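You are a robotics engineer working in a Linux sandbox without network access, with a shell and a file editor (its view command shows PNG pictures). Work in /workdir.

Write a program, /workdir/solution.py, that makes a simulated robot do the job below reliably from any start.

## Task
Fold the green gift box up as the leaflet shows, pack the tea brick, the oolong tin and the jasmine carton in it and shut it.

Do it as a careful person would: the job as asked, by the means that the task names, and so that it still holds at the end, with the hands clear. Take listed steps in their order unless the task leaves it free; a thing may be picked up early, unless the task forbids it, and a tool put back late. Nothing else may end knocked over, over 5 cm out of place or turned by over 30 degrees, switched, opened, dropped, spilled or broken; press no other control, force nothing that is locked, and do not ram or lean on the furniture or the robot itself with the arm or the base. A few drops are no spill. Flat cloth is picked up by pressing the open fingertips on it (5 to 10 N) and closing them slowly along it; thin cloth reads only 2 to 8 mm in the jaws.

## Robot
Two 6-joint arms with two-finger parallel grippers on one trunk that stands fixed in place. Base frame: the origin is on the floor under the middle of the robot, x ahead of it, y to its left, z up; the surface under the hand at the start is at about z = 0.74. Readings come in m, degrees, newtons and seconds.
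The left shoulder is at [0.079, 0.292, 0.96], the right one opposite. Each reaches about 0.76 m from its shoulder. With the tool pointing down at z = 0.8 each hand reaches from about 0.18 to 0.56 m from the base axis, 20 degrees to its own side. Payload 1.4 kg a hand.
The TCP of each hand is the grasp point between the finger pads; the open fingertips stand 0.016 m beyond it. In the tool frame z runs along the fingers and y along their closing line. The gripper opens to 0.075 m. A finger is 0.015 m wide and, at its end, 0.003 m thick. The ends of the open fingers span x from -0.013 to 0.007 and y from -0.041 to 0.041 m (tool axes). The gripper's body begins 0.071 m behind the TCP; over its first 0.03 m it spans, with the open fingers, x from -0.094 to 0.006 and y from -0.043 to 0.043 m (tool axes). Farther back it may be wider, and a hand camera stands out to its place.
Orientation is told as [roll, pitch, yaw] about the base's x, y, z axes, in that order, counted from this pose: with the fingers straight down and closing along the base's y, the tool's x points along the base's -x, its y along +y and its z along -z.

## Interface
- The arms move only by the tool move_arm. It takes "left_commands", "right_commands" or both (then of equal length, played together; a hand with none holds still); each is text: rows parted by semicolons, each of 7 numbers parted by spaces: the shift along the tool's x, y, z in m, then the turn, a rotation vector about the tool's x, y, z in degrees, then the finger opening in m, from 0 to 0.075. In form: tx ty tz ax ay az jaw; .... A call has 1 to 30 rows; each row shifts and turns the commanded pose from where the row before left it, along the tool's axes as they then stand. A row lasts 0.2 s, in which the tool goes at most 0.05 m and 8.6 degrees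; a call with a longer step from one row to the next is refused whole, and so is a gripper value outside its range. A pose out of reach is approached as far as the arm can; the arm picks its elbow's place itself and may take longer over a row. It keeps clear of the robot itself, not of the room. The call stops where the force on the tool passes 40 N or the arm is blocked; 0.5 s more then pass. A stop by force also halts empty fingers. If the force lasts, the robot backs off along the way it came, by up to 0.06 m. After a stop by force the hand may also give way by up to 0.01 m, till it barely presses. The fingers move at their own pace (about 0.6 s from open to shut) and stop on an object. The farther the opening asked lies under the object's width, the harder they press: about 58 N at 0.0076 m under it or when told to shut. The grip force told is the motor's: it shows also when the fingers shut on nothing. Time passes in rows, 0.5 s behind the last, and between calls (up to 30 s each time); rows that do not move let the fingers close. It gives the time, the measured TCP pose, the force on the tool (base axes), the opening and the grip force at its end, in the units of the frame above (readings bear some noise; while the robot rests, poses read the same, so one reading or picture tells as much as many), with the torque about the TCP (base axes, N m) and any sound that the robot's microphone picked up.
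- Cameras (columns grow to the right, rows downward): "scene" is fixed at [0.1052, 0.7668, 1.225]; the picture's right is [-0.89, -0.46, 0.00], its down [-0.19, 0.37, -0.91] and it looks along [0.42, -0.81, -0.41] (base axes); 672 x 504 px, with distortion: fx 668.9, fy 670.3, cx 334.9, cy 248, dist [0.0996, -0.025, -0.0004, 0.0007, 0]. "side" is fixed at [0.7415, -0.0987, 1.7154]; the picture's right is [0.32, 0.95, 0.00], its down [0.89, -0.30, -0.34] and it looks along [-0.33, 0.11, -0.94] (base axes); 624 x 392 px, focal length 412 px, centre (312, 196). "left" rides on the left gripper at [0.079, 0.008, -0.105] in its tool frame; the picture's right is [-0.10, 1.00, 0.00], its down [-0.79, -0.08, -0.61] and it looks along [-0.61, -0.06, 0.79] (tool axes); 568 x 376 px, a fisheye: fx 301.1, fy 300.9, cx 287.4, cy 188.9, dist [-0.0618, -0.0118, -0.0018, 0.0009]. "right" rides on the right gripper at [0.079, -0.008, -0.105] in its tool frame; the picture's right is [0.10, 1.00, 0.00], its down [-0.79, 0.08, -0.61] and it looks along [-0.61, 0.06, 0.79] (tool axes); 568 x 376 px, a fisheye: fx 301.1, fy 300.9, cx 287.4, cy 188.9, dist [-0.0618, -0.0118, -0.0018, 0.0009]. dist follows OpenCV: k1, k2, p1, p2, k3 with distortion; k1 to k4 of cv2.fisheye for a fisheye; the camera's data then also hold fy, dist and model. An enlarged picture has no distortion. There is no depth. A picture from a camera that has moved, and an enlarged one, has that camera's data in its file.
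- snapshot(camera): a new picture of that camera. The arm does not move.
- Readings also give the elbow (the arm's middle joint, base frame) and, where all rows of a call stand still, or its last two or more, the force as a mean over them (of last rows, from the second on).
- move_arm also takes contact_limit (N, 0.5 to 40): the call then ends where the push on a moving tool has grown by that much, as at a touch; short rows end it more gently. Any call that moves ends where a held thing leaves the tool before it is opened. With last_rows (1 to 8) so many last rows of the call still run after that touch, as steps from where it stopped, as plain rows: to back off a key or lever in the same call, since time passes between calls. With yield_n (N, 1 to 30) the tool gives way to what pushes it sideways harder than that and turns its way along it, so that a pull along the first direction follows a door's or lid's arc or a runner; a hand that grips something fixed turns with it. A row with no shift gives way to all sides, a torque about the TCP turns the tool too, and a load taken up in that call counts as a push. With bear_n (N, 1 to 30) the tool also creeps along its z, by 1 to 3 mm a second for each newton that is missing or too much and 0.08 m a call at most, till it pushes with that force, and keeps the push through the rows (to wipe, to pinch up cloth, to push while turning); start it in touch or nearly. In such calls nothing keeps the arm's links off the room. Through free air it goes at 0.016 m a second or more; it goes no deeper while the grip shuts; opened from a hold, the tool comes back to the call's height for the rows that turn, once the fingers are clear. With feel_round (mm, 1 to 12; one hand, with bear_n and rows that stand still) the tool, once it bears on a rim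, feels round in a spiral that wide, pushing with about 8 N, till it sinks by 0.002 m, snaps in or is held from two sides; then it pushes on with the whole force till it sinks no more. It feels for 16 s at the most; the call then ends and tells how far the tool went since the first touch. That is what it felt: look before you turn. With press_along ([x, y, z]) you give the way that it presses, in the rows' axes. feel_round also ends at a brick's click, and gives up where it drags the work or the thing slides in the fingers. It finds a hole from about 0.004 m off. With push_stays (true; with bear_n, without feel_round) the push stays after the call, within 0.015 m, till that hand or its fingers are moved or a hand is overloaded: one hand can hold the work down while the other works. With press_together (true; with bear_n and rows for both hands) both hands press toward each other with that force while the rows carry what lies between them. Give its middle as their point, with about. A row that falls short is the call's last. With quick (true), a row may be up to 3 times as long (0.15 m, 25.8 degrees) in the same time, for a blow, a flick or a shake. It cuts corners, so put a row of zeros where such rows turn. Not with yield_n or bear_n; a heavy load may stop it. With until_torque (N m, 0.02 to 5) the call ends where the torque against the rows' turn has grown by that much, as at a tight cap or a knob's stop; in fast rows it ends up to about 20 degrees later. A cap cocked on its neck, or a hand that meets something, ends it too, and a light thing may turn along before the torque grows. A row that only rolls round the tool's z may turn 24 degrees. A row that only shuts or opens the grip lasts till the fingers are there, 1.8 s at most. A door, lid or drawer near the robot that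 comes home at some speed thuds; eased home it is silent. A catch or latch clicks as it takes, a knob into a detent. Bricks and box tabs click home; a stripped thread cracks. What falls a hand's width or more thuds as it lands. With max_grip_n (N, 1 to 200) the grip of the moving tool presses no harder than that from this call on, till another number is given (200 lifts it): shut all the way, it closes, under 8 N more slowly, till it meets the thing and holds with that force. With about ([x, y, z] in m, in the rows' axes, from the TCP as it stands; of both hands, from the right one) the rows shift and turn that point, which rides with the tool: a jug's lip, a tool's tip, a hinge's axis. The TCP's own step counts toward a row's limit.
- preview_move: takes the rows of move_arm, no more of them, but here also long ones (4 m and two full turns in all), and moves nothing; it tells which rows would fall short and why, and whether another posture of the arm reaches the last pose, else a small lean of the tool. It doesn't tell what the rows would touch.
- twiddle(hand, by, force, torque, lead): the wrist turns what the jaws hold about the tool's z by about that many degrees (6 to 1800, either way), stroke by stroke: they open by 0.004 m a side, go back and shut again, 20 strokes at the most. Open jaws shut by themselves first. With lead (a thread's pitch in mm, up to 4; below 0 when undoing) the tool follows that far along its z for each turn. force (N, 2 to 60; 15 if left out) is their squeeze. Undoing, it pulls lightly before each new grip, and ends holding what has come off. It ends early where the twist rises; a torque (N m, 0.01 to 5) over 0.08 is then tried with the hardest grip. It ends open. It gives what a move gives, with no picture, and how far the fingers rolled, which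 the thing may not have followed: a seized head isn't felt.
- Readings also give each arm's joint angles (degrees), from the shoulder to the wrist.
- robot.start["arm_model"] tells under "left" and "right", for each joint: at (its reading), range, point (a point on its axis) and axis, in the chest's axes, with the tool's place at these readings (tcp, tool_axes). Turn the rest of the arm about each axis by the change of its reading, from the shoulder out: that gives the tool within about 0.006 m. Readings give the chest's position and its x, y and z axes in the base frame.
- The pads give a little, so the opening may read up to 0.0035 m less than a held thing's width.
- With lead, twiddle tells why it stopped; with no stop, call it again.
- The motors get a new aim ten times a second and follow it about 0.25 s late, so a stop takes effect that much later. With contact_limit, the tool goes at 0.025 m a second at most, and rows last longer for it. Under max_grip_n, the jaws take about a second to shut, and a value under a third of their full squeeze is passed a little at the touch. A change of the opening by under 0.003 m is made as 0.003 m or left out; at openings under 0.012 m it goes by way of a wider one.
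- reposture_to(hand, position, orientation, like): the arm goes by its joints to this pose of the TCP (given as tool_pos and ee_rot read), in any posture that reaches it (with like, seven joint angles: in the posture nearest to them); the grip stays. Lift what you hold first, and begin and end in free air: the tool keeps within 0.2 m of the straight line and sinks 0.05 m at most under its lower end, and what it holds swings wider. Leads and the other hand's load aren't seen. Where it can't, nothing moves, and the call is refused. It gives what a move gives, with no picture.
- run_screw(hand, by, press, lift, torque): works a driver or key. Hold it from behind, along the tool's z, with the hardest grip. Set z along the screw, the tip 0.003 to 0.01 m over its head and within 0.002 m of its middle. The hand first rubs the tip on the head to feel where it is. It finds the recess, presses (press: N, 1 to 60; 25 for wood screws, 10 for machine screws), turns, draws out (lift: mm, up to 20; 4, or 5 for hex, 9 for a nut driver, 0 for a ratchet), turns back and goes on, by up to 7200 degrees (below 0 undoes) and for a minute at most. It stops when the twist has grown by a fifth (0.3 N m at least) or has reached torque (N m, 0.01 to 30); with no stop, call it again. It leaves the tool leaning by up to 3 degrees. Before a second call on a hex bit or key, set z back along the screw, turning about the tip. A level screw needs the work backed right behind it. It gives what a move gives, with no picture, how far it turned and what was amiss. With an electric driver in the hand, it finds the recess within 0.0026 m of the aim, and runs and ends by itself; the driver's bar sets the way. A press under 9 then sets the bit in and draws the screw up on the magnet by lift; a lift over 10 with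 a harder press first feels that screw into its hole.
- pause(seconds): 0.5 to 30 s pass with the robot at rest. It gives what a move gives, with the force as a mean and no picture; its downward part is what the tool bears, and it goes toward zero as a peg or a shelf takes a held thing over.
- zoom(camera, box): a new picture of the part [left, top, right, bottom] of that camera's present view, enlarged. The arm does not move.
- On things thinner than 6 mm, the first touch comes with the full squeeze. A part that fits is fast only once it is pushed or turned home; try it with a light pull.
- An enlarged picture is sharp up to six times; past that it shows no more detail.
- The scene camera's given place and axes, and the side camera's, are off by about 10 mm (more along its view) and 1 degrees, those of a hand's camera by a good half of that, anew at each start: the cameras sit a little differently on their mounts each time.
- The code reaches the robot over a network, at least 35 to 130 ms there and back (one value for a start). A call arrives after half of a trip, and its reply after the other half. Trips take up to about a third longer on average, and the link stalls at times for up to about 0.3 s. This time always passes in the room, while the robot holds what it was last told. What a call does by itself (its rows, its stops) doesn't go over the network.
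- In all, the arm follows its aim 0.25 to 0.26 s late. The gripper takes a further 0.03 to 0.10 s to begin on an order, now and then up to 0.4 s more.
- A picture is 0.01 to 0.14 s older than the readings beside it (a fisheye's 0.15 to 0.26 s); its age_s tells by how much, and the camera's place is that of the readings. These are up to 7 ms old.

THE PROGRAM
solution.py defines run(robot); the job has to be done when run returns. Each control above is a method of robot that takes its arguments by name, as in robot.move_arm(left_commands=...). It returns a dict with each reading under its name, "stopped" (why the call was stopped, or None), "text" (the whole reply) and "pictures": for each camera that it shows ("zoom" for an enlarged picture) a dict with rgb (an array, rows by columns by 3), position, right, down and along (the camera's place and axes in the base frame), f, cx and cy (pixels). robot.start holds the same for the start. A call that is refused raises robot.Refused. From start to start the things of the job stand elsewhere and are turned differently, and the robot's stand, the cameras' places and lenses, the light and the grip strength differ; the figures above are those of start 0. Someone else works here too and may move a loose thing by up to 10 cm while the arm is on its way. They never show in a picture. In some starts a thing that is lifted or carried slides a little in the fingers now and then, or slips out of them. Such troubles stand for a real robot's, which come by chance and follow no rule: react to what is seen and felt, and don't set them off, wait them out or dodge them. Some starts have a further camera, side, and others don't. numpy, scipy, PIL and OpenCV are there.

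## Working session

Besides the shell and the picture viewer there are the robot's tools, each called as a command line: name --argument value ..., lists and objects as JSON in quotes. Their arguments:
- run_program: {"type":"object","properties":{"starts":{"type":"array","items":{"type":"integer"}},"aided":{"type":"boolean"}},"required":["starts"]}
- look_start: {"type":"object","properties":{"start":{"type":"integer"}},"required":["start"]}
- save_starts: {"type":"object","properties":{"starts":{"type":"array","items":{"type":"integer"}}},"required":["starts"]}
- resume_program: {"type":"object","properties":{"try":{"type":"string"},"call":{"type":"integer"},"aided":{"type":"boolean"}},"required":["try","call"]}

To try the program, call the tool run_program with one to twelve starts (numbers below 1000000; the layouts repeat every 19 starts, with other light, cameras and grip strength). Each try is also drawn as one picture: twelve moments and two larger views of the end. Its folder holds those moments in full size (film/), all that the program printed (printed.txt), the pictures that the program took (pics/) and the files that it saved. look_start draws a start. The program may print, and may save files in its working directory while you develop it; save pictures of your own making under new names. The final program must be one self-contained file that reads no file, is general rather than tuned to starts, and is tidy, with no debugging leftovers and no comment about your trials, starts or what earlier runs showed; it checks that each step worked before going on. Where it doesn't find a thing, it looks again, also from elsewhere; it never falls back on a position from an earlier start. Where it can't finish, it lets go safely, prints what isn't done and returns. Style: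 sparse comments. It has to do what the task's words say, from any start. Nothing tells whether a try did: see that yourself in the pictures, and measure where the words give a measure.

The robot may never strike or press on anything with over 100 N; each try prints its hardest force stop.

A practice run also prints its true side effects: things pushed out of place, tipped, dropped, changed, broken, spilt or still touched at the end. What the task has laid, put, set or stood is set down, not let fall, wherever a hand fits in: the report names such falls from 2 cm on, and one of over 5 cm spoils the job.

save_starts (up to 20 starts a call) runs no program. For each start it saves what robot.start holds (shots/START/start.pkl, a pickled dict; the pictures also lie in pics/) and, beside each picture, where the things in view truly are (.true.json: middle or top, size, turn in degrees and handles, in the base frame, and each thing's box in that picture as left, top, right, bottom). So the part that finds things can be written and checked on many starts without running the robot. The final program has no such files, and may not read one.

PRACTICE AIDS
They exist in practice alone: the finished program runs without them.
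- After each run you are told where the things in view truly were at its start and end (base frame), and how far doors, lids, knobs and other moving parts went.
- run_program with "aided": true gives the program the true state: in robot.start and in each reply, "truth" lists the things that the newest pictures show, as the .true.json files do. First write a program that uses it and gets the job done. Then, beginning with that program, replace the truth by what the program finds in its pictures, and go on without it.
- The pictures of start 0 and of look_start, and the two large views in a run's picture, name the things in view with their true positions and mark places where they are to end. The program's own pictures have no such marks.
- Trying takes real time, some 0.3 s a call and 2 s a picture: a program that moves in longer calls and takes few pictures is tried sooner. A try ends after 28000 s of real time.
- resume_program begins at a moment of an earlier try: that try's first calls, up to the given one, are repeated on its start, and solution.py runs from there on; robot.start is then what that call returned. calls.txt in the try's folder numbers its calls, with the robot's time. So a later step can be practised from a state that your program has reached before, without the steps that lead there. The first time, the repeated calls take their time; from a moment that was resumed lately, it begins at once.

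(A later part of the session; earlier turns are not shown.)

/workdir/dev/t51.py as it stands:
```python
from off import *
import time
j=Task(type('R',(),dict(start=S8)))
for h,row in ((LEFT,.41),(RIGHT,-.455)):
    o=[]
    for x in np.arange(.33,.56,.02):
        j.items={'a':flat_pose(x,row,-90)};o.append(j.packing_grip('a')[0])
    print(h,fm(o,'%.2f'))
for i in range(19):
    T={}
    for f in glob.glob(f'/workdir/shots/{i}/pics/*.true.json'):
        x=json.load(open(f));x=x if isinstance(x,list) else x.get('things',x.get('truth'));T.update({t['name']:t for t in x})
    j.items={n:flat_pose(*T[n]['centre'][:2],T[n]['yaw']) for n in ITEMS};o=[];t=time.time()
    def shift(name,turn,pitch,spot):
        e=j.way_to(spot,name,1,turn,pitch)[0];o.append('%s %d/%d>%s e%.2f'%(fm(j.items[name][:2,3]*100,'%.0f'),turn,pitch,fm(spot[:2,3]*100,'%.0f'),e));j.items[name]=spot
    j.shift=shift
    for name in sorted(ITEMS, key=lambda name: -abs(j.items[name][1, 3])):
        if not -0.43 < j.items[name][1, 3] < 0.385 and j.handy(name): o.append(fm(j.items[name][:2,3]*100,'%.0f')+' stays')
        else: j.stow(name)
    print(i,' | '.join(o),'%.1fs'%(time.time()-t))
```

```bash
cd /workdir/dev; cat s70_fold.py; cat dbg.py
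```

```text
SPOTS = np.array([(x, y, 0.003) for x, y in [(0, -.08), (0, 0), (0, .08), (0, .16), (0, .2), (0, .24)]]
                 + [(s * x, y, 0.003) for s in (-1, 1) for x, y in
                    [(.06, -.08), (.06, 0), (.06, .08), (.06, .14), (.06, .19), (.05, .24), (.12, -.025), (.12, .025), (.18, -.02), (.18, .02)]])


class Folder(Watcher):
    def crease(self, name):
        return Crease(self.box, name, self.angles)

    def finger(self, hand, p, force=(0, 0, 0), lean=25):
        """Shut fingers that point down at p (base frame), leaning to their own side."""
        return Way(attitude((0.15, -self.arms[hand].side * np.tan(np.radians(lean)), -1), -X), p, force, jaw=0)

    def slide_blank(self, goal):
        """One stroke of two fingertips that takes the flat blank toward the goal."""
        start, turn = self.box, wrap(yaw_of(goal) - yaw_of(self.box))
        turn += np.clip(turn / 2, -6, 6)  # the fingertips slip a little
        share = 1 / np.ceil(abs(turn) / 50 + 1e-6)
        first, last = apply(start, CENTROID), apply(goal, CENTROID)
        track = [pose(rot(Z, yaw_of(start) + turn * u), first + (last - first) * u) @ pose(p=-CENTROID)
                 for u in np.linspace(0, share, 6)]
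        spots = np.array([apply(M, SPOTS) for M in track])
        off = np.abs(spots[..., 0] - 0.39).max(0)
        apart = (spots[:, :, None, 1] - spots[:, None, :, 1]).min(0)
        left, right = (np.array([min(self.ease(hand, self.finger(hand, a), self.finger(hand, b)), 0.8) for a, b in zip(*spots[::5])])
                       for hand in self.arms)
        merit = np.minimum(apart, 0.24) - 0.2 * apart - 1.2 * np.maximum(off[:, None], off) + 0.6 * (left[:, None] + right)
        pair = np.unravel_index(np.argmax(merit), merit.shape)
        lines = {hand: spots[:, k] for hand, k in zip(self.arms, pair)}
        self.go({hand: [self.finger(hand, line[0] + lift * Z) for lift in (0.06, 0.012)] for hand, line in lines.items()})
        self.go({hand: self.finger(hand, line[0], -5 * Z) for hand, line in lines.items()}, step=0.01)
        for hand, line in lines.items():
            line += self.arms[hand].place() - line[0]
        pull = {hand: unit(line[-1] - line[-2]) * 2.5 - 5 * Z for hand, line in lines.items()}
        self.go({hand: [self.finger(hand, b, unit(b - a) * 2.5 - 5 * Z) for a, b in zip(line, line[1:])]
                 for hand, line in lines.items()}, step=0.012)
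        for _ in range(3 * (share == 1)):
            lag = {hand: (line[-1] - self.arms[hand].place()) * (1, 1, 0) for hand, line in lines.items()}
            if np.abs(list(lag.values())).max() > 0.005:
                pull = {hand: pull[hand] + np.clip(lag[hand] * 150, -2, 2) for hand in lines}
                self.go({hand: self.finger(hand, line[-1], pull[hand]) for hand, line in lines.items()}, step=0.008)
        self.go({hand: [self.finger(hand, arm.place() + lift * Z) for lift in (0.002, 0.06)] for hand, arm in self.arms.items()},
                step=0.015)

    def pinch(self, hand, name, length, tilt, grip, pitch=0, x=0.):
        """Takes a lying panel between its crease and its edge and tips the hand to raise it."""
        crease, arm = self.crease(name), self.arms[hand]
        inside = min((OPEN - length) * 0.6, 0.013)

        def way(tip, width, inside, press=0., lift=0., jaw=None, share=0.):
            R = crease.astride(90 + tip, pitch)
            inner = finger(R, -crease.out, width)
            way = Way(R, crease.point(180, inside, x) + (HALF + lift) * Z, -press * Z, jaw, inner)
            way.at = inner + (TIP - inner) * share
            return way

        self.travel({hand: way(-3, OPEN, inside, lift=0.065, jaw=OPEN)})
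        self.go({hand: way(-3, OPEN, inside, lift=0.004)})
        self.settle(hand)
        self.go({hand: way(-3, OPEN, inside, 22, share=0.2)}, step=0.01)
        self.go({hand: way(-3, length + inside - 0.002, inside - 0.002, 22, jaw=0.03, share=0.2)}, hold=5, max_grip_n=min(grip, 16))
        if arm.width > length * np.cos(np.radians(self.angles[name])) - 0.008:
            for tip, force in ((10, min(grip, 16)), (tilt, grip)):
                self.go({hand: way(tip, arm.width, 0.003, 21)}, step=0.005, turn=3, max_grip_n=force)
            self.call('pause', seconds=4)
        else:
            tilt = 0
        self.go({hand: way(tilt, OPEN, 0.006, 2, jaw=OPEN)}, hold=2)
        self.go({hand: [way(0, OPEN, inside, lift=0.01), way(0, OPEN, inside, lift=0.08)]}, max_grip_n=200)

    def sweep(self, hand, crease, start, end, way, force=0., inward=0., stride=10):
        """Pushes a panel round along way(angle), harder wherever it lags, and tells how far it got."""
        arm, angle = self.arms[hand], start
        for _ in range(20):
            asked = min(angle + stride, end + 1)
            aim, normal = way(asked), crease.ray(asked + 90)
            aim.force = force * (normal - inward * crease.ray(asked))
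            self.go({hand: aim}, step=0.012)
            lag = (apply(aim.pose, aim.at) - arm.place(aim.at)) @ normal
            angle = asked - np.degrees(lag / crease.radius(arm.place(aim.at)))
            if angle > end - 1.5 or arm.push(aim.at) @ normal > 20:
                break
            force = max(force + min(lag / arm.give(normal, aim.at), 4), 0)
        return angle

    def tuck_height(self):
        return apply(panel_frames(self.angles)['tuck'], (0, 0.267, 0))[2]

    def fold_back_wall(self, end):
        """The left hand holds the base while the right one gets under the lid and lays the back wall over."""
        crease, rest = self.crease('back'), self.angles['back']
        lying = rest < 42

        def holder(lift, press=0.):
            spot = crease.point(180, 0.07 if lying else 0.097, 0.01)
            return Way(crease.astride(124 if lying else 142, 10), spot + (HALF + lift) * Z, -press * Z, 0)

        def under(radius, angle, tool, force=0., gap=0.):
            return Way(crease.astride(tool, 10), crease.point(angle, radius, 0.01, 0.004 + gap), force * crease.ray(angle + 90), 0)

        def pusher(angle, radius=0.046, force=0., gap=0.):
            return under(radius, angle, np.interp(angle, (65, 110, 155), (28, 32, 68)), force, gap)

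        self.go({LEFT: [holder(0.08), holder(0.01)]})
        self.go({LEFT: holder(0, 12 if lying else 9)}, step=0.01)
        if lying:
            low = np.interp(self.tuck_height(), (0.008, 0.02), (2.1, 3.4))
            self.go({RIGHT: [under(0.25, 18, 36), under(0.228, low + 1, 36)]})
            self.go({RIGHT: under(0.226, low, 36)})
            self.settle(RIGHT)
            self.go({RIGHT: under(0.201, low + 0.6, 36)}, step=0.005)
            arc = [(0.185, 15, 33), (0.168, 35, 25), (0.152, 55, 24), (0.145, 75, 25), (0.145, 95, 28), (0.145, 114, 32)]
            self.go({RIGHT: [under(*a, 2) for a in arc]}, step=0.02)
            self.call('pause', seconds=4)
            self.go({RIGHT: [under(*a) for a in arc[:1:-1]] + [under(0.2, 30, 35)]})
        else:
            self.go({RIGHT: [under(0.2, 30, 35), pusher(rest, 0.045, gap=0.02), pusher(rest, gap=0.005)]})
            self.settle(RIGHT)
            reached = self.sweep(RIGHT, crease, max(rest, 65), end, pusher)
            self.call('pause', seconds=8)
            self.go({RIGHT: [pusher(angle) for angle in np.linspace(reached, 60, 6)] + [under(0.2, 30, 35)]}, step=0.015)
        self.go({LEFT: [holder(0.002), holder(0.06)]}, step=0.015)

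    def fold_front_wall(self, end):
        """The left hand takes the front wall by its faces and lays it over; the right one keeps the box from sliding."""
        crease, back, rest = self.crease('front'), self.crease('back'), self.angles['front']

        def grip(angle, radius=0.043, jaw=0., down=0.):
            return Way(crease.astride(max(angle, 38), 22), crease.point(angle, radius, 0.015), -down * Z, jaw)

        def pusher(angle, tool=None, jaw=0.03):
            R = crease.astride(tool or np.interp(angle, (120, 155), (95, 72)), 22)
            return Way(R, crease.point(angle, 0.046, 0.015, 0.002), jaw=jaw, at=finger(R, crease.out, jaw))

        def stop(gap, lift, force=(0, 0, 0)):
            return Way(back.astride(33, 10), back.point(0, 0.004 + gap, 0.015) + lift * Z, force, 0)

        self.go({LEFT: [grip(max(rest, 50), 0.12, 0.026), grip(rest, 0.075, 0.026), grip(rest, jaw=0.026)],
                 RIGHT: [stop(0.12, 0.1), stop(0.03, 0.02), stop(0.008, 0.004)]})
        self.settle(LEFT, RIGHT)
        self.go({LEFT: grip(max(rest, 38), down=4)}, hold=4)
        self.go({LEFT: [grip(a, down=np.interp(a, (40, 90, 118), (5, 8, 12))) for a in np.linspace(max(rest, 38), 118, 7)]},
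                step=0.008, turn=5)
        self.go({RIGHT: [stop(0, 0.002, -2 * back.out), stop(0, 0, -3 * back.out - 6 * Z)]}, step=0.005)
        self.go({LEFT: [pusher(120, 116, 0.012), pusher(120, 116, 0.012), pusher(122)]}, turn=5)
        reached = self.sweep(LEFT, crease, 122, end, pusher, 1.5, 0.15)
        self.call('pause', seconds=8)
        self.go({LEFT: [pusher(a) for a in np.linspace(reached, 95, 5)] + [grip(90, jaw=0.03), grip(90, 0.1, 0.03)]}, step=0.012)
        self.go({RIGHT: [stop(0.006, 0.006), stop(0.12, 0.1)]})

    def at(self, x, y, z=0.):
        return apply(self.box, (x, y, z))

    def aim(self, along, stalk):
        return attitude(self.box[:3, :3] @ along, self.box[:3, :3] @ stalk)

    def turn_box(self, goal):
        """The right hand takes the front wall by its faces and slides the box round to the goal."""
        crease, start = self.crease('front'), self.box
        turn = wrap(yaw_of(goal) - yaw_of(start))

        def way(share, lift=0., jaw=0.):
            box = pose(rot(Z, turn * share) @ start[:3, :3], start[:3, 3] + share * (goal - start)[:3, 3])
            spot = apply(box @ inv(start), crease.point(self.angles['front'], 0.042)) + 0.04 * box[:3, 0]
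            return Way(attitude(-Z, box[:3, 0]), spot + lift * Z, jaw=jaw)

        self.travel({RIGHT: way(0, 0.06, 0.035)})
        self.go({RIGHT: way(0, jaw=0.035)})
        self.settle(RIGHT)
        self.jaws(RIGHT, 0)
        held = self.arms[RIGHT].width > 0.001
        if held:
            self.go({RIGHT: [way(u) for u in np.linspace(0, 1, 6)]}, step=0.015, turn=6)
            self.box = goal
        self.jaws(RIGHT, 0.035)
        self.go({RIGHT: way(float(held), 0.09, 0.035)})

    def hold_base(self, side, x=0.025, jaw=0.054):
        """The hand on this side pins the base, its open jaws propping the long walls; returns the ways that let go."""
        hand, R = RIGHT if side > 0 else LEFT, self.aim((-side * 0.5, 0, -1), side * X)

        def way(back, lift, jaw, press=0.):
            return Way(R, self.at(side * (x + back), 0, 0.003 + lift), -press * Z, jaw, TIP + 0.006 * X)

        self.travel({hand: way(0.07, 0.1, 0.03)})
        self.go({hand: way(0, 0.008, 0.03)})
        self.settle(hand)
        self.go({hand: way(0, -0.001, jaw, 3)}, step=0.005)
        self.go({hand: way(0, 0, jaw, 21)}, step=0.01)
        return {hand: [way(0, 0, jaw, 2), way(0, 0.012, 0.03), way(0.07, 0.1, 0.03)]}

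    def fold_ear(self, name, end):
        """A fingertip swings the ear round past its place, so that it springs back to a right angle."""
        (kind, side), crease, rest = name, self.crease(name), self.angles[name]
        hand, back = RIGHT if side > 0 else LEFT, kind == 'back ear'

        def way(angle, gap=0., lift=0.):
            yaw = np.interp(angle, (-25, 60, 152), (-10, 5, 42) if back else (5, -5, -15))
            roll = np.interp(angle, (60, 152), (-45, -63)) if back else np.interp(angle, (-25, 60), (-18, 0))
            along = rot(Z, -yaw * side) @ rot(Y, -side * (43 if back else 55)) @ (-side * X)
            R = self.aim(along, rot(along, roll * side) @ Z)
            p = crease.point(angle, 0.038, 0, np.interp(angle, (0, 90), (0.014, 0.005)) + gap)
            return Way(R, p + crease.ahead * (TABLE + 0.031 + lift - p[2]), jaw=0)

        self.travel({hand: way(rest, 0.03, 0.06)})
        self.go({hand: way(rest, 0.015)})
        self.go({hand: [way(a) for a in np.linspace(rest, end, 10)]}, step=0.012)
        self.settle(hand)
        self.call('pause', seconds=7)
        self.go({hand: [way(a) for a in np.linspace(end, 80, 5)] + [way(70, 0.02, 0.08)]}, step=0.015)

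    def roll(self, side):
        """One hand holds the box by its front wall; the other gets under the side wall and rolls it into the slots."""
        hand, other = (RIGHT, LEFT)[::side]
        a, start, across = self.angles, self.box, self.box[:3, 0] * side
        wall, front = lambda: self.crease(('outer', side)), self.crease('front')

        def holder(angle, radius=0.03, jaw=0., tip=0., press=0.):
            turn, heel = rot(start[:3, 0], -tip), apply(start, (0, 0.055, 0))
            R = attitude(across * 0.5 - front.ray(angle), -across)
            return Way(turn @ R, heel + turn @ (front.point(angle, radius) - across * 0.045 - heel), -press * Z, jaw)

        def track():
            self.box = pose(p=0.85 * across * ((self.arms[other].place() - anchor) @ across)) @ start

        def nudge(angle, x=0.112):
            return Way(wall().astride(38), self.crease('back').point(angle, 0.112, 0, 0.008) + x * across, jaw=0)

        def scoop(radius, lift):
            return Way(wall().astride(38, 20), wall().point(0, radius, -0.02) + lift * Z, jaw=0)

        def lifter(angle, radius=0.045, lift=0.):
            R = wall().astride(max(angle - 16, 32), 20)
            return Way(R, wall().point(angle, radius, -0.02, 0.002) + lift * Z, jaw=0.07, at=finger(R, across, 0.07))

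        def way(outer, top, inner, tool, jaw=None, radius=0.04, force=0., lift=0.):
            fold = Crease(self.box, ('inner', side), {('outer', side): outer, ('top', side): top})
            R, p = wall().astride(tool, 20), fold.point(inner, radius, -0.02, 0.002)
            if jaw is None:
                jaw = ((wall().origin - p) @ across + HALF) / np.sin(np.radians(tool))
            return Way(R, p + lift * Z, force * fold.ray(inner + 80), jaw, finger(R, -across, jaw))

        self.clicks = 0
        self.travel({other: holder(a['front'], 0.09, 0.035)})
        self.go({other: holder(a['front'], jaw=0.035)})
        self.settle(other)
        self.jaws(other, 0)
        if self.arms[other].width < 0.001:
            raise Hitch('the front wall was missed')
        anchor = self.arms[other].place()
        self.go({other: [holder(91), holder(91, press=8)]}, step=0.008)
        if a['back'] < 84:
            behind = min(a['back'], 80) - 9
            self.travel({hand: nudge(behind, 0.16)})
            self.go({hand: nudge(behind)})
            self.go({hand: nudge(99)}, step=0.012, hold=3)
            self.go({hand: [nudge(behind), nudge(behind, 0.16)]})
        if a['top', side] + a['inner', side] < 50:
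            self.travel({hand: scoop(0.15, 0.05)})
            self.go({hand: scoop(0.14, 0.005)})
            self.settle(hand)
            self.go({other: [holder(90), holder(90, tip=13)]}, step=0.008)
            self.go({hand: scoop(0.11, 0.004)}, step=0.008)
            self.go({other: [holder(90, press=2), holder(90, press=14)]}, step=0.008)
            track()
            self.go({hand: [way(15, 4, 4, 35, 0), way(35, 7, 7, 33, 0), way(55, 8, 8, 33, 0, 0.035), way(75, 8, 8, 35, 0, 0.028),
                            way(90, 8, 8, 40, 0, 0.025), way(90, 20, 12, 50, 0, 0.025, 2), way(90, 35, 12, 65, 0, 0.025, 2)]}, step=0.012)
            track()
            self.go({hand: [way(90, 35, 12, 65, jaw, 0.025, 1) for jaw in np.linspace(0.004, 0.052, 13)]})
            track()
            self.go({hand: way(90, 68, 12, 70, 0.052, 0.025, 2)}, step=0.008)
        else:
            low = max(a['outer', side] - 18, 9)
            self.go({other: holder(90, press=14)}, step=0.008)
            track()
            self.travel({hand: lifter(low, 0.1, 0.03)})
            self.go({hand: [lifter(low, 0.08)] + [lifter(angle) for angle in np.linspace(low, 92, 7)]}, step=0.01)
        for hem in range(100, 181, 10):
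            radius, tool = np.interp(hem, (100, 135, 180), (0.027, 0.046, 0.04)), np.interp(hem, (100, 140, 180), (74, 83, 90))
            top = np.interp(hem, (130, 170), (90, 72))
            track()
            self.go({hand: way(90, top, hem - top, tool, radius=radius, force=3)}, step=0.008)
        for _ in range(20):
            self.go({hand: way(90, 70, 110, 90, 0.002, 0.04)}, hold=4)
            if self.arms[hand].width < 0.0105:
                break
        for jaw in (0.0095, 0.0101, 0.009, 0.0098, 0.0106):
            if self.clicks < 2:
                self.go({hand: way(90, 90, 90, 90, 0.004, 0.05)}, hold=3)
                self.jaws(hand, jaw, hold=4)
        jaw = 0.03 if self.clicks else OPEN
        self.go({hand: way(90, 90, 90, 90, jaw, 0.05)}, hold=2)
        self.go({hand: way(90, 90, 90, 90, jaw, 0.05, lift=0.07), other: holder(90)}, step=0.015)
        self.go({other: [holder(90, jaw=0.035)] * 3 + [holder(90, 0.11, 0.035)]}, step=0.02)

    def press_wall(self, side):
        """A fingertip on the rolled wall pushes its tabs down into the slots."""
        hand, R = RIGHT if side > 0 else LEFT, self.aim((0, 0.35, -1), side * X)
        way = lambda lift, press=0.: Way(R, self.at(side * 0.0875, -0.01, 0.062 + lift), -press * Z, 0, TIP + 0.001 * X)
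        self.travel({hand: way(0.05)})
        self.go({hand: way(0.006)})
        self.settle(hand)
        self.go({hand: [way(0, 3), way(0, 22)]}, step=0.008, hold=2)
        self.go({hand: [way(0), way(0.05)]}, step=0.015)


def finger(R, toward, width):
    """The inside of that fingertip which lies on the side `toward`, in tool axes."""
    return TIP + Y * np.sign(R[:, 1] @ toward) * width / 2


import pickle, time
np.set_printoptions(suppress=True, precision=4, linewidth=200)
CEN={'back wall':(0,.083),'front wall':(0,-.083),'left outer wall':(-.1225,0),'right outer wall':(.1225,0),'left wall top':(-.1548,0),'right wall top':(.1548,0),'left inner wall':(-.1866,0),'right inner wall':(.1866,0),'lid':(0,.1645),'left front ear':(-.1137,-.0817),'right front ear':(.1137,-.0817),'left back ear':(-.1137,.0817),'right back ear':(.1137,.0817)}
TN={'front wall':'front','back wall':'back','lid':'lid','tuck flap':'tuck'}
for w,s in (('left',-1),('right',1)):
    for a,b in (('front ear','front ear'),('back ear','back ear'),('outer wall','outer'),('wall top','top'),('inner wall','inner'),('lid wing','wing')): TN[w+' '+a]=(b,s)
def short(n): return n if isinstance(n,str) else 'LR'[n[1]>0]+{'front ear':'fe','back ear':'be'}.get(n[0],n[0][:3])
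def fm(v,k='%.1f'): return ' '.join(k%x for x in np.ravel(v))
TOP=[c for c in (globals().get(n) for n in ('Job','Folder','Packer','Closer','Task')) if c][-1]
KEEP=['tr','fix0','angles','items','middle','hoped','loose','sights','clicks']
FITS=[];_solve=BoxFit.solve
def _s(f,*a): FITS.append(f);return _solve(f,*a)
BoxFit.solve=_s
class Dbg(TOP):
    def __init__(s,robot):
        s.n=0;s.trace=[];s.log=[];s.tr={};s.live={};s.sides=['side'];super().__init__(robot);s.absorb(robot.start)
    def absorb(s,r):
        if r.get('truth'):
            s.live={t['name'].replace('green gift box ',''):t for t in r['truth']};s.tr.update(s.live)
    def call(s,control,**a):
        r=super().call(control,**a);s.n+=1;s.absorb(r)
        s.log.append(dict(n=s.n,control=control,args=a,reply={k:v for k,v in r.items() if k!='pictures'},box=s.box.copy(),extra={k:__import__('copy').deepcopy(getattr(s,k)) for k in KEEP if hasattr(s,k)},arms={h:dict(q=x.q,goal=x.goal,target=x.target,offset=x.offset,mount=x.mount,jaw=x.jaw,width=x.width) for h,x in s.arms.items()}))
        x=[l for l in r['text'].split('\n') if l.strip() and not l.startswith(('left_','right_','chest','clock')) and 'joints allow' not in l and 'stops so far' not in l]
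        x=[l for l in x if not l.startswith('heard')]+re.findall(r'heard: ([a-z, ]*?)(?=clock|$)',r['text'],re.M)
        x=[l for l in x if 'force on the tool passed' not in l and 'left the tool' not in l or s.carrying]
        if x and 'leant' in x[0]:
            s.leant=getattr(s,'leant',-9);x=x if s.n>s.leant+3 else x[1:];s.leant=s.n
        if x and control=='move_arm': print('#%d'%s.n,*[l[:130] for l in x],end='; ')
        return r
    def play(s,paths,**k):
        ok=super().play(paths,**k);f=__import__('sys')._getframe(1)
        while f.f_code.co_name in ('go','jaws','settle','<lambda>','sweep','travel'): f=f.f_back
        s.trace.append('#%d %s:%d '%(s.n,f.f_code.co_name,f.f_lineno)+' '.join('%s %s f %s g%.0f'%(h[0],fm(1e3*apply(inv(s.box),s.arms[h].place()),'%.0f'),fm(s.arms[h].push()@s.box[:3,:3],'%.0f'),1e3*s.arms[h].width) for h in paths)+('' if ok else ' STOP')+' | '+s.state())
        return ok
    def look(s):
        t=time.process_time();n=s.n;s.fits=[];super().look();s.log[-1]['looked']=dict(box=s.box,angles=dict(s.angles));ag=max(f.agreement for f in FITS[-3:]);FITS.clear();o=['#%d'%s.n]
        if np.abs(s.box-getattr(s,'Told',0)).max()>.015: o+=[fm(s.box[:2,3]*1e3,'%.0f'),'%.0f'%yaw_of(s.box)];s.Told=s.box
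        o+=[s.changes()]+['ag%.2f'%ag]*int(ag<.8)+['AGAIN']*(sum(e['control']=='zoom' for e in s.log if e['n']>n)>2)
        if s.tr:
            T=s.true_box();A=s.true_angles()
            if not hasattr(s,'fix0'): s.fix0=s.box[:3,3]-T[:3,3];o+=['fix',fm(s.fix0*1e3,'%.0f')]
            e=np.r_[(s.box[:2,3]-T[:2,3]-s.fix0[:2])*1e3,wrap(yaw_of(s.box)-yaw_of(T))]
            if np.abs(e).max()>3: o+=['ERR',fm(e)]
            o+=['%s!%.0f/%.0f'%(short(k),s.angles[k],v) for k,v in A.items() if abs(s.angles[k]-v)>(12 if k[0] in('top','inner') else 8 if k[0] in('front ear','back ear') else 4)]
        print(*[x for x in o if x],end='; ')
    def note_item(s,name,view,near,reach):
        ok=super().note_item(name,view,near,reach)
        if not ok and reach>.1: print('#%d UNSEEN %s %.2f'%(s.n,name[:3],match_item(view,name,near,reach,0)[0]),end='; ')
        return ok
    def find_items(s,names):
        n=s.n;super().find_items(names);print('#%d found(%d)'%(s.n,s.n-n),*[x[:3]+(' '+fm(1e3*(s.items[x][:2,3]-s.tr[x]['centre'][:2]),'%.0f') if x in s.tr else '') for x in names],end='; ')
    def carry(s,name,turn,pitch,deliver): print('#%d take %s %d/%d'%(s.n,name[:3],turn,pitch),end='; ');return super().carry(name,turn,pitch,deliver)
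    def pack_item(s,name):
        super().pack_item(name);M=inv(s.box)@s.items[name];print('in',fm(M[:2,3]*1e3,'%.0f'),end='; ')
    def changes(s):
        if not hasattr(s,'told'): s.told={}
        o=[(n,v) for n,v in s.angles.items() if abs(v-s.told.get(n,0))>2.5];s.told.update(o);return ' '.join('%s=%.0f'%(short(n),v) for n,v in o)
    def withdraw(s):
        e=__import__('sys').exc_info()[1];print('HITCH #%d'%s.n,e,e and [(f.name,f.lineno) for f in __import__('traceback').extract_tb(e.__traceback__)][2:-1]);super().withdraw()
    def place_blank(s):
        super().place_blank();print('misfit %.1f %.0f sights'%(np.median(s.calibration.misfit),max(s.calibration.misfit)),*['%.0f/%.1f'%(np.linalg.norm(M[:3,3])*1e3,np.degrees(np.linalg.norm(rotvec(M[:3,:3])))) for M in s.sights.values()])
    def true_box(s):
        b=s.tr['green gift box'];return flat_pose(*b['centre'][:2],b['yaw'])
    def true_angles(s): return {TN[n]:t['now'] for n,t in s.tr.items() if n in TN}
    def state(s):
        o='';b=s.live.get('green gift box')
        if b:
            d=apply(inv(s.box),b['centre']+getattr(s,'fix0',np.zeros(3)))-[0,0,HALF];y=wrap(b['yaw']-yaw_of(s.box))
            if np.abs(d).max()>0.0015 or abs(y)>1 or b['tilt']>0: o='BOX %s y%.0f t%.0f '%(fm(d*1e3,'%.0f'),y,b['tilt'])
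        return o+' '.join('%s=%.0f'%(short(TN[n]),t['now']) for n,t in sorted(s.live.items()) if n in TN and abs(t['now'])>1.5)
    def show(s,h,tag='',at=TIP):
        print(tag,'#%d'%s.n,h[0],fm(1e3*apply(inv(s.box),s.arms[h].place(at)),'%.0f'),'| f',fm(s.arms[h].push(at)@s.box[:3,:3],'%.0f'),'g%.0f'%(1e3*s.arms[h].width),s.state())
    def peek(s,c,p=(0,0,0.03),w=0.35):
        if not hasattr(s,'cams'): s.cams={}
        cam=s.cams.get(c) or s.call('snapshot',camera=c)['pictures'][c];s.cams[c]=cam
        d=apply(s.box,p)-cam['position'];u=cam['cx']+cam['f']*(d@cam['right'])/(d@cam['along']);v=cam['cy']+cam['f']*(d@cam['down'])/(d@cam['along'])
        H,W=cam['rgb'].shape[:2];w=w*cam['f']/(d@cam['along']);h=w*H/W
        u=np.clip(u,w/2,W-w/2);v=np.clip(v,h/2,H-h/2)
        return s.call('zoom',camera=c,box=[float(x) for x in (u-w/2,v-h/2,u+w/2,v+h/2)])
    def save(s): open('trace.txt','w').write('\n'.join(s.trace)+'\n');pickle.dump(dict(log=s.log,model=s.robot.start.get('arm_model')),open('log.pkl','wb'))
RESUME=None
class Proxy:
    def __init__(s,r,start): s._r=r;s.start=start
    def __getattr__(s,k): return getattr(s._r,k)
def run(robot):
    if RESUME: robot=Proxy(robot,{**RESUME['reply'],**robot.start,'arm_model':RESUME['model'],'chest position':[0,0,0.96]})
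    b=Dbg(robot)
    if RESUME:
        b.absorb(RESUME['reply']);b.absorb(robot._r.start);e=RESUME['e'];b.n=e['n'];b.box=e['box'];b.__dict__.update({k:v for k,v in e.get('extra',{}).items() if k!='tr'});b.tr={**e.get('extra',{}).get('tr',{}),**b.tr}
        for h,a in b.arms.items(): a.__dict__.update({k:v for k,v in e['arms'][h].items() if k not in ('q','width')})
    try: main(b)
    except (GiveUp,Hitch) as e: print('GIVEUP',e,[(f.name,f.lineno) for f in __import__('traceback').extract_tb(e.__traceback__)][1:])
    finally: b.save()
def titem(b,n):
    t=b.tr[n];return flat_pose(*(np.array(t['centre'])+getattr(b,'fix',np.zeros(3)))[:2],t['yaw'])
def items(b):
    for n in ('tea brick','oolong tin','jasmine carton'):
        t=b.tr[n];print(n,fm(t['centre'],'%.3f'),t['yaw'],'tilt',t['tilt'],'in box',fm(1e3*apply(inv(b.true_box()),t['centre']),'%.0f'))
```

```bash
cd /workdir/dev; cat s35_view.py xlib.py; sed -n 1,60p s10_math.py
```

```text
WOOD = np.array([125., 88., 58.])
TABLE_GRID = np.stack(np.meshgrid(np.arange(0.28, 0.66, 0.01), np.arange(-0.5, 0.5, 0.01), [TABLE]), -1)[:, :, 0]


class View:
    """A picture from a known camera pose, tinted so that the table's wood has its usual colour."""

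    def __init__(self, picture, camera, mount=None, tint=None):
        self.picture, self.camera, self.mount, self.tint = picture, camera, mount, tint
        rgb = cv2.GaussianBlur(picture.rgb.astype(np.float32), (0, 0), 0.4 + min(picture.f[0] / 1200, 0.8))
        if tint is None:
            wood = sample(rgb, picture.project(TABLE_GRID, camera), 0).reshape(-1, 3)
            wood = wood[(wood[:, 0] > 1.1 * wood[:, 1]) & (wood.sum(1) > 50)]
            self.tint = (WOOD / np.median(wood, 0)).astype(np.float32) if len(wood) > 20 else 1
        self.rgb = rgb * self.tint
        self.free = np.ones(rgb.shape[:2], np.float32)
        for side in (-1, 1) if mount is not None else ():
            hull = cv2.convexHull(picture.project(finger_outline(side), mount).astype(np.int32))
            cv2.fillConvexPoly(self.free, hull, 0)
            cv2.polylines(self.free, [hull], True, 0, int(picture.f[0] / 40))

    def project(self, P):
        return self.picture.project(P, self.camera)

    def green(self):
        """How green each pixel is, from 0 to 1, and the same with thin lines closed."""
        green = np.clip((greenness(self.rgb) - 0.02) / 0.08, 0, 1)
        size = int(self.picture.f[0] / 130) * 2 + 1
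        return green, cv2.morphologyEx(green, cv2.MORPH_CLOSE, cv2.getStructuringElement(cv2.MORPH_ELLIPSE, (size, size)))


def slab(name):
    """A panel's outline on both faces, its sides' outward normals and which of them are cut edges."""
    a = PANELS[name][3].astype(float)
    normals = unit(np.roll(a, -1, 0) - a) @ [[0, -1], [1, 0]]
    beyond = (a + np.roll(a, -1, 0)) / 2 + 5e-4 * normals
    cut = [all(cv2.pointPolygonTest(outline, tuple(p), False) < 0 for *_, outline in PANELS.values()) for p in beyond]
    return np.array([np.c_[a, np.full(len(a), z)] for z in (0, 2 * HALF)]), normals, np.array(cut)


SLABS = {name: slab(name) for name in NAMES}
GOLD = np.array([[(x * (74.2 + w), 164.1 + y * (45.1 + w), 0) for x, y in ((1, 1), (-1, 1), (-1, -1), (1, -1))] for w in (1, -1)]) / 1000
RANGES = {'front': (-3, 125), 'back': (-3, 125), 'lid': (-30, 94), 'tuck': (-35, 120),
          **{(kind, side): span for side in (-1, 1) for kind, span in
             {'front ear': (-45, 110), 'back ear': (-45, 110), 'outer': (-2, 95), 'top': (-2, 100), 'inner': (-2, 110), 'wing': (-15, 108)}.items()}}


def model_edges():
    """Points on the outlines of both faces and of the lid's gold frame: panel, place, direction, outward normal."""
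    k = (np.abs(np.abs(EDGE_POINT[:, :2]) - (0.115, 0.056)) > (0.025, 0.003)).any(1)  # the slits beside the ears do not show
    panel, point, direction = [EDGE_PANEL[k]] * 2, [EDGE_POINT[k] - HALF * Z, EDGE_POINT[k] + HALF * Z], [EDGE_DIR[k]] * 2
    normal = [np.cross(EDGE_DIR[k], Z)] * 2
    for a, b in zip(GOLD.reshape(-1, 3), np.roll(GOLD, -1, 1).reshape(-1, 3)):
        panel.append(np.full(30, NAMES.index('lid')))
        point.append(np.linspace(a, b, 32)[1:-1])
        direction.append(np.tile(unit(b - a), (30, 1)))
        normal.append(np.zeros((30, 3)))
    return [np.concatenate(part) for part in (panel, point, direction, normal)]


MODEL_EDGES = model_edges()


def hanging_on(name):
    """The panel and all that turn with it."""
    return [name] + [panel for child in NAMES if PANELS[child][0] == name for panel in hanging_on(child)]


def render(picture, eye, angles, scale=1., names=NAMES, under=None):
    """Inverse depth and label of each pixel of a pinhole picture: 0, or twice the panel's number, plus 1 where it is not green."""
    size = np.array([int(picture.w * scale), int(picture.h * scale)])
    depth, label = (a.copy() for a in under) if under else (np.zeros(size[::-1], np.float32), np.zeros(size[::-1], np.uint8))
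    f, c, frames = picture.f * scale, picture.c * scale - 0.5, panel_frames(angles)
    for name in names:
        (faces, normals, cut), M, code = SLABS[name], eye @ frames[name], 2 * NAMES.index(name) + 2
        P, origin = apply(M, faces), -M[:3, 3] @ M[:3, :3]
        uv, near = P[..., :2] / np.maximum(P[..., 2:], 0.02) * f + c, int(origin[2] > HALF)
        low, high = np.maximum(uv.min((0, 1)), 0).astype(int), np.minimum(uv.max((0, 1)) + 2, size).astype(int)
        if (high <= low).any():
            continue
        patch, corners = np.zeros((high - low)[::-1], np.uint8), np.round((uv - low) * 16).astype(np.int32)
        cv2.fillPoly(patch, [corners[near]], code, shift=4)
        for k in np.flatnonzero(((origin[:2] - faces[0, :, :2]) * normals).sum(1) > 0):
            cv2.fillConvexPoly(patch, corners[[0, 1, 1, 0], [k, k, k + 1 - len(cut), k + 1 - len(cut)]], code + int(cut[k]), shift=4)
        if name == 'lid' and not near:
            cv2.fillPoly(patch, np.round((picture.pixels(apply(M, GOLD)) * scale - 0.5 - low) * 16).astype(np.int32), code + 1, shift=4)
        plane = (M[:3, 2] / (M[:3, 2] @ P[near, 0] + 1e-9)).astype(np.float32)
        u, v = (((np.arange(low[k], high[k]) - c[k]) / f[k]).astype(np.float32) for k in (0, 1))
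        nearness = np.clip(plane[0] * u + (plane[1] * v + plane[2])[:, None], 1 / P[..., 2].max(), 1 / P[..., 2].min())
        part = np.s_[low[1]:high[1], low[0]:high[0]]
        seen = (patch > 0) & (nearness > depth[part])
        np.copyto(depth[part], nearness, where=seen)
        np.copyto(label[part], patch, where=seen)
    return depth, label


def search_pose(views, box, angles):
    """Where the box, folded like this, lies best within the green of all the views."""
    cell, reach, half = 0.006, 24, 72
    steps = np.arange(-half, half + 1) * cell
    points = box_points(angles, 0.018)
    grid = np.stack(np.meshgrid(steps, steps, np.arange(0, points[:, 2].max() + cell, cell), indexing='ij'), -1) + box[:3, 3]
    volume = sum(sample((2 * view.green()[1] - 1) * view.free, view.project(grid.reshape(len(steps), -1, 3)), 0) for view in views)
    volume, best = volume.reshape(grid.shape[:3]) / len(views), (-9,)
    shifts = steps[half - reach:half + reach + 1]
    for turn in range(-180, 180, 4):
        R = rot(Z, turn) @ box[:3, :3]
        cells = np.maximum(np.round(points @ R.T / cell).astype(int) + (half - reach, half - reach, 0), 0)
        score = np.mean([volume[i:i + len(shifts), j:j + len(shifts), k] for i, j, k in cells], 0)
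        score = score - 0.4 * np.hypot(shifts[:, None], shifts) - min(abs(turn) * 0.002, 0.05)
        i, j = np.unravel_index(score.argmax(), score.shape)
        if score[i, j] > best[0]:
            best = score[i, j], pose(R, box[:3, 3] + (shifts[i], shifts[j], 0))
    return best[1]


class BoxFit:
    """Fits the box's place and its creases' angles to enlarged pictures."""
    SCALE = 0.5

    def __init__(self, views, box, angles, loose):
        self.views, self.box, self.angles, self.loose = views, box, dict(angles), [name for name in NAMES if name in loose]
        self.cameras = [view.camera for view in views]
        self.maps = []
        for view in views:
            green, closed = view.green()
            solid, lines = 2 * closed - 1, 4 * cv2.GaussianBlur(closed - green, (0, 0), 2.)
            self.maps.append([cv2.resize(a * view.free, None, fx=self.SCALE, fy=self.SCALE, interpolation=cv2.INTER_AREA)
                              for a in (solid, lines - solid)])

    def draw(self, box, angles, names=NAMES, under=(None, None)):
        return [render(view.picture, inv(camera) @ box, angles, self.SCALE, names, layers)
                for view, camera, layers in zip(self.views, self.cameras, under)]

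    def score(self, drawings):
        """The green that the card covers and the lines that its cut edges lie on, in square millimetres."""
        return sum((cv2.sumElems(cv2.copyTo(solid, label))[0] + cv2.sumElems(cv2.copyTo(lines, label & 1))[0])
                   * (430 / self.SCALE / view.picture.f[0]) ** 2 for (_, label), (solid, lines), view in zip(drawings, self.maps, self.views))

    def rate(self, box):
        return self.score(self.draw(box, self.angles))

    def align(self, guesses):
        """Takes the best of these places and shifts it for as long as the outline fits better."""
        self.box = max(guesses, key=self.rate)
        best = self.rate(self.box)
        for size in (4, 2, 1):
            for move in np.r_[np.eye(3), -np.eye(3)] * (0.003, 0.003, 1.2) * size:
                while (merit := self.rate(self.box @ flat_pose(*move, 0))) > best:
                    best, self.box = merit, self.box @ flat_pose(*move, 0)

    def scan(self, name):
        """Tries a crease's whole range; it stays as it is unless the pictures speak against that."""
        moving = hanging_on(name)
        rest = self.draw(self.box, self.angles, [other for other in NAMES if other not in moving])
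        rate = lambda angle: self.score(self.draw(self.box, {**self.angles, name: angle}, moving, rest))
        best = max(np.arange(*RANGES[name], 3.), key=rate)
        if rate(best) > rate(self.angles[name]) + 100:
            self.angles[name] = float(best)

    def unpack(self, x):
        box = pose(spin(Z, x[2]) @ self.box[:3, :3], self.box[:3, 3] + (*x[:2], 0))
        angles = {**self.angles, **{name: self.angles[name] + np.degrees(turn) for name, turn in zip(self.loose, x[3:])}}
        return box, angles, [camera @ twist(v) for camera, v in zip(self.cameras, x[len(self.loose) + 3:].reshape(-1, 6))]

    def edge_pixels(self, x, chosen, shift=0.):
        box, angles, cameras = self.unpack(x)
        frames, (panel, point, direction, _) = box @ np.array([*map(panel_frames(angles).get, NAMES)]), MODEL_EDGES
        return [view.picture.project(np.einsum('nij,nj->ni', frames[panel[k], :3, :3], point[k] + shift * direction[k]) + frames[panel[k], :3, 3], camera)
                for view, camera, k in zip(self.views, cameras, chosen)]

    def match_edges(self, x, width):
        """For each view: which model edges part green from not green, their normals, and how far off they are seen."""
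        panel, point, _, outward = MODEL_EDGES
        box, angles, cameras = self.unpack(x)
        frames, everything, matches = panel_frames(angles), [slice(None)] * len(self.views), []
        for view, camera, uv, ahead in zip(self.views, cameras, self.edge_pixels(x, everything), self.edge_pixels(x, everything, 1e-3)):
            label = render(view.picture, inv(camera) @ box, angles)[1].astype(np.float32)
            sight = np.array([apply(inv(box @ frames[name]), camera[:3, 3]) for name in NAMES])[panel] - point
            facing = (sight[:, 2] * (point[:, 2] - HALF) > 0) | ((sight * outward).sum(1) > 0)
            normal = unit(ahead - uv + 1e-9) @ [[0, 1], [-1, 0]]
            spots = uv[:, None] + normal[:, None] * np.array([-1.7, 1.7])[:, None]
            sides = sample(label, spots, 0, cv2.INTER_NEAREST).astype(int)
            green = (sides > 0) & (sides % 2 == 0)
            clear = (sample(view.free, spots, 0).min(1) > 0.9) & (sample(view.rgb, spots, 0).max((1, 2)) > 12)
            k = np.flatnonzero(facing & clear & (green[:, 0] != green[:, 1]) & (sides // 2 - 1 == panel[:, None]).any(1))
            normal = normal[k] * np.where(green[k, :1], 1, -1)
            found, offset = find_edges(view.rgb, uv[k], normal, width)
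            matches.append((k[found], normal[found], offset[found], len(k)))
        return zip(*matches)

    def refine(self, widths, place=(0.02, 0.2), creases=0.1, cameras=(0.0005, 0.002)):
        """Draws the model's edges onto those in the pictures; the arguments tell how freely each part may move."""
        firm = np.r_[place[0], place, [creases] * len(self.loose), np.tile(np.repeat(cameras, 3), len(self.views))] ** -2.
        x = np.zeros(len(firm))
        for width in widths:
            chosen, normals, offsets, counts = self.match_edges(x, width)
            across = lambda x: (np.concatenate(self.edge_pixels(x, chosen)) * np.concatenate(normals)).sum(1)
            here, err, step = across(x), np.concatenate(offsets), np.zeros(len(x))
            J = np.array([across(x + d) - here for d in np.eye(len(x)) * 1e-6]).T / 1e-6
            for scale in (2, 3, 4, 4, 4, 4):
                weight = 0.3 / (1 + ((err - J @ step) * scale / width) ** 2) ** 2
                step = np.linalg.solve(J.T @ (J * weight[:, None]) + np.diag(firm), J.T @ (weight * err) - firm * x)
            x = x + step
        self.box, self.angles, self.cameras = self.unpack(x)
        self.angles.update({name: np.clip(self.angles[name], *RANGES[name]) for name in self.loose})
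        self.agreement = (np.abs(err - J @ step) < 1.5).sum() / max(sum(counts), 200)

    def solve(self, changed, guess):
        """The whole fit; `changed` names the creases that have most likely moved."""
        self.align([self.box, guess])
        self.refine((10, 5), creases=0.004)
        for name in changed * (1 + (len(changed) > 1)):
            self.scan(name)
        for _ in range(4):
            self.refine((10, 6, 3))
            before = dict(self.angles)
            for name in self.loose:
                self.scan(name)
            if all(abs(self.angles[name] - before[name]) < 12 for name in NAMES):
                break
        self.refine((8, 5, 3, 3))
        return self


def items(b):
    for n in ('tea brick','oolong tin','jasmine carton'):
        if n in b.tr: t=b.tr[n];print(n[:3],'tilt',t['tilt'],'in box',fm(1e3*apply(inv(b.true_box()),t['centre']),'%.0f'),end='; ')
"""Folds the green gift box from its flat blank, packs the three teas and shuts the lid."""
import re
from contextlib import suppress
from functools import partial

import cv2
import numpy as np
from scipy.optimize import least_squares
from scipy.spatial import cKDTree
from scipy.spatial.transform import Rotation

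X, Y, Z = np.eye(3)
LEFT, RIGHT = 'left', 'right'
DOWN = np.diag([-1., 1., -1.])
TABLE = 0.74


class GiveUp(Exception):
    """The job cannot be finished."""


class Hitch(Exception):
    """One attempt has gone wrong; the hands must withdraw before the next."""


def unit(v):
    v = np.asarray(v, float)
    return v / np.linalg.norm(v, axis=-1, keepdims=True)


def spin(axis, rad):
    k = np.array([[0, -axis[2], axis[1]], [axis[2], 0, -axis[0]], [-axis[1], axis[0], 0]])
    return np.eye(3) + np.sin(rad) * k + (1 - np.cos(rad)) * k @ k


def rot(axis, deg):
    return spin(unit(axis), np.radians(deg))


def rotvec(R):
    return Rotation.from_matrix(R).as_rotvec()


def pose(R=np.eye(3), p=(0, 0, 0)):
    M = np.eye(4)
    M[:3, :3], M[:3, 3] = R, p
    return M


def inv(M):
    return pose(M[:3, :3].T, -M[:3, :3].T @ M[:3, 3])


def twist(v):
    angle = np.linalg.norm(v[3:])
    return pose(spin(v[3:] / angle, angle) if angle > 0 else np.eye(3), v[:3])


def untwist(M):
    return np.r_[M[:3, 3], rotvec(M[:3, :3])]
```

```bash
cd /workdir/dev; mkdir -p ../bak3; cp s[0-9]*_*.py ../bak3/; cat off.py | head -60; python3 t51.py
```

```text
# offline: solution parts + collision model
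import glob,pickle,json,os,sys
for f in sorted(glob.glob('/workdir/dev/s[0-9]*_*.py')): exec(open(f).read())
exec(open('/workdir/dev/dbg.py').read());exec(open('/workdir/dev/xlib.py').read())
from scipy.spatial import cKDTree,ConvexHull
from mont import mont
def ik2(r): return r[0],r[1]+.2*r[2]
def load(f):
    p=json.load(open(f[:-4]+'.json'));p['rgb']=cv2.imread(f)[...,::-1].copy();return p
def rundir(n=None):
    return sorted(glob.glob('/workdir/runs/*'),key=lambda s:int(os.path.basename(s).split('_')[0]))[-1] if n is None else glob.glob(f'/workdir/runs/{n:03d}_*')[0]
def pics(n,kind=''): return sorted(glob.glob(rundir(n)+f'/pics/*{kind}.png'),key=lambda s:int(os.path.basename(s).split('_')[0]))
def getlog(n=None): return pickle.load(open(rundir(n)+'/log.pkl','rb'))
def start(i): return pickle.load(open(f'/workdir/shots/{i}/start.pkl','rb'))
def hullpts(V,d=0.005):
    V=np.array(V,float);H=ConvexHull(V);out=[]
    for s in H.simplices:
        a,b,c=V[s];n=int(max(np.linalg.norm(b-a),np.linalg.norm(c-a),np.linalg.norm(c-b))/d)+1
        out+=[a+(b-a)*i/n+(c-a)*j/n for i in range(n+1) for j in range(n+1-i)]
    out=np.array(out);_,k=np.unique(np.round(out/(d*0.5)).astype(int),axis=0,return_index=True)
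    return np.r_[out[k],V]
def cyl(a,b,r,d=0.008):
    a,b=np.array(a,float),np.array(b,float);z=unit(b-a);x=unit(np.cross(z,[.3,.5,.8]));y=np.cross(z,x);t=np.arange(0,6.283,d/r)
    ring=np.outer(np.cos(t),x)+np.outer(np.sin(t),y)
    return np.concatenate([p+ring*r for p in np.linspace(a,b,int(np.linalg.norm(b-a)/d)+2)]+[p+ring[::2]*r*k for p in (a,b) for k in (.3,.65)])
def box3(x,y,z): return [(a,b,c) for a in x for b in y for c in z]
TH=lambda z:np.interp(16-z,[0,26,60,71],[2.4,6.5,21,22])
def fing(poly): return hullpts([(x/1e3,y/1e3,z/1e3) for x,z in poly for y in (0,TH(z))],0.003)
FING=np.r_[fing([(5.5,16),(-6,16),(-38,-10),(6,-10)]),fing([(6,-10),(-38,-10),(-60,-27),(-60,-55),(7,-55)]),fing([(-60,-27),(-94,-39),(-94,-55),(-60,-55)])]
BODY=np.r_[hullpts(box3((-.094,.006),(-.043,.043),(-.055,-.082)),.007),cyl((-.044,0,-.082),(-.044,0,-.195),.029),cyl((-.02,0,-.118),(.08,0,-.118),.005,.005),
   hullpts(np.array(box3((-.012,.012),(-.012,.012),(-.012,.012)))@rot(Y,38).T+(.087,0,-.116),.006)]
def handpts(M,jaw): return apply(M,np.r_[FING+(0,jaw/2,0),FING*(1,-1,1)-(0,jaw/2,0),BODY])
def armpts(ch,q,jaw):
    M,J,P=ch.full(q);A=J[3:].T;c=apply(M,(-.044,0,-.165));up=unit(P[3]-c);f=unit(P[3]-P[2]);n=np.cross(f,A[3]);
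    return np.r_[handpts(M,jaw),cyl(c+A[4]*np.sign(A[4]@(P[4]-c))*0.028,c+A[4]*np.sign(A[4]@(P[4]-c))*0.068,.031),cyl(c+unit(P[4]-c)*.045,P[3]+unit(P[4]-c)*.02,.025),
        cyl(P[3]-A[3]*.036,P[3]+A[3]*.036,.032),cyl(P[2]+n*.045,P[3],.033,.012),cyl(P[1],P[2],.04,.015)]
def paneldist(P,ang):
    "P in box frame -> {panel: signed distance}"
    F=panel_frames(ang);out={}
    for n,(_,_,_,poly) in PANELS.items():
        Q=apply(inv(F[n]),P);dz=np.abs(Q[:,2]-HALF)-HALF;k=dz<0.03
        if not k.any(): continue
        Q=Q[k,:2];a=poly.astype(float);e=np.roll(a,-1,0)-a;t=np.clip(((Q[:,None]-a)*e).sum(2)/(e*e).sum(1),0,1)
        d=np.linalg.norm(Q[:,None]-a-t[...,None]*e,axis=2).min(1)
        y0,y1=a[:,1],(a+e)[:,1];cr=((y0>Q[:,1:])!=(y1>Q[:,1:]))&(Q[:,:1]<a[:,0]+e[:,0]*(Q[:,1:]-y0)/np.where(e[:,1]==0,1,e[:,1]))
        d=np.where(cr.sum(1)%2==1,-d,d);z=dz[k]
        out[n]=np.where((d<0)&(z<0),np.maximum(d,z),np.hypot(np.maximum(d,0),np.maximum(z,0))).min()
    return out
def trunkdist(P):
    d=np.maximum(np.abs(P-(0.06,0,0.875))-(0.09,0.37,0.025),0);return np.linalg.norm(d,axis=1).min()
S8=start(8);ARMS={h:Arm(h,S8) for h in (LEFT,RIGHT)}
def check(B,ways,ang={},tag='',near=0.006,quiet=False):
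    pts={};o=[];res={}
    for h,w in ways.items():
        a=ARMS[h];q,miss=ik2(a.chain.ik(w.pose,a.target))
        if miss>1e-3: q,miss=ik2(a.chain.ik(w.pose,a.chain.rest))
        if miss>1e-3: o.append(f'{h[0]} UNREACH {miss*1e3:.0f} q {fm(np.degrees(q),"%.0f")}');res[h]=None;continue
        a.target=q;P=armpts(a.chain,q,w.jaw or 0);qc=q+a.lead(q,w.force,w.at);pts[h]=np.r_[P,armpts(a.chain,qc,w.jaw or 0)] if w.force.any() else P;mar=np.degrees(np.minimum(qc-a.chain.limits[:,0],a.chain.limits[:,1]-qc))
        nb=len(FING)*2;D=paneldist(apply(inv(B),P[:nb+len(BODY)]),ang);tr=trunkdist(pts[h][np.linalg.norm(pts[h][:,:2]-(.07,.3*a.side),axis=1)>.11]);zb=P[nb:,2].min()-TABLE
        res[h]=dict(q=q,mar=mar,D=D,trunk=tr,zb=zb,zf=P[:nb,2].min()-TABLE)
left -0.45 0.06 0.71 1.00 1.00 1.00 1.00 1.00 1.00 1.00 1.00 1.00
right 0.64 0.98 1.00 1.00 1.00 1.00 1.00 1.00 1.00 1.00 1.00 1.00
0 49 31 180/15>49 41 e1.00 | 36 -28 180/15>37 -46 e1.00 | 44 22 0/15>39 41 e1.00 1.5s
1 46 -50 stays | 40 28 0/15>39 41 e1.00 | 42 20 0/15>49 41 e1.00 1.0s
2 27 40 180/-20>37 41 e1.00 | 30 26 180/0>47 41 e1.00 | 43 -25 0/15>43 -46 e1.00 1.5s
3 39 -37 0/15>39 -46 e1.00 | 50 20 0/15>49 41 e1.00 | 39 18 0/15>39 41 e1.00 1.5s
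4 36 47 stays | 24 31 180/-20>43 41 e0.72 | 26 -30 180/-20>37 -46 e1.00 1.2s
5 60 38 180/0>51 41 e0.48 | 38 36 180/15>39 41 e1.00 | 43 -24 180/15>43 -46 e1.00 2.1s
6 47 -43 stays | 49 21 0/15>49 41 e1.00 | 31 18 0/15>37 41 e1.00 0.9s
7 52 42 stays | 29 39 0/0>37 41 e0.90 | 51 -27 0/15>51 -46 e1.00 0.7s
8 34 34 180/15>37 41 e1.00 | 62 31 0/15>51 41 e1.00 | 61 -30 0/15>51 -46 e1.00 1.6s
9 35 38 180/15>37 41 e1.00 | 32 -30 0/0>37 -46 e1.00 | 49 23 0/15>49 41 e1.00 0.9s
10 28 28 0/15>37 41 e1.00 | 23 -26 195/-20>37 -46 e0.83 | 54 24 180/15>51 41 e1.00 0.9s
11 32 44 stays | 37 -31 180/15>37 -46 e1.00 | 44 24 0/15>45 41 e1.00 0.9s
12 55 -30 0/15>51 -46 e1.00 | 54 26 0/15>51 41 e1.00 | 65 22 180/15>41 41 e1.00 1.3s
13 37 45 stays | 40 36 180/15>47 41 e1.00 | 34 -18 0/15>37 -46 e1.00 0.6s
14 36 35 180/15>37 41 e1.00 | 46 31 180/15>47 41 e1.00 | 31 -16 0/15>37 -46 e1.00 0.8s
15 28 -49 0/15>37 -46 e1.00 | 38 29 0/15>37 41 e1.00 | 50 22 0/15>49 41 e1.00 0.9s
16 48 -37 180/15>49 -46 e1.00 | 37 32 0/15>37 41 e1.00 | 62 28 15/0>51 41 e0.42 1.8s
17 38 38 180/15>37 41 e1.00 | 28 35 -15/0>47 41 e0.96 | 33 -22 0/15>37 -46 e1.00 0.9s
18 42 -41 0/15>41 -46 e1.00 | 50 24 180/15>49 41 e1.00 | 68 8 15/44>39 41 e1.00 1.6s
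```

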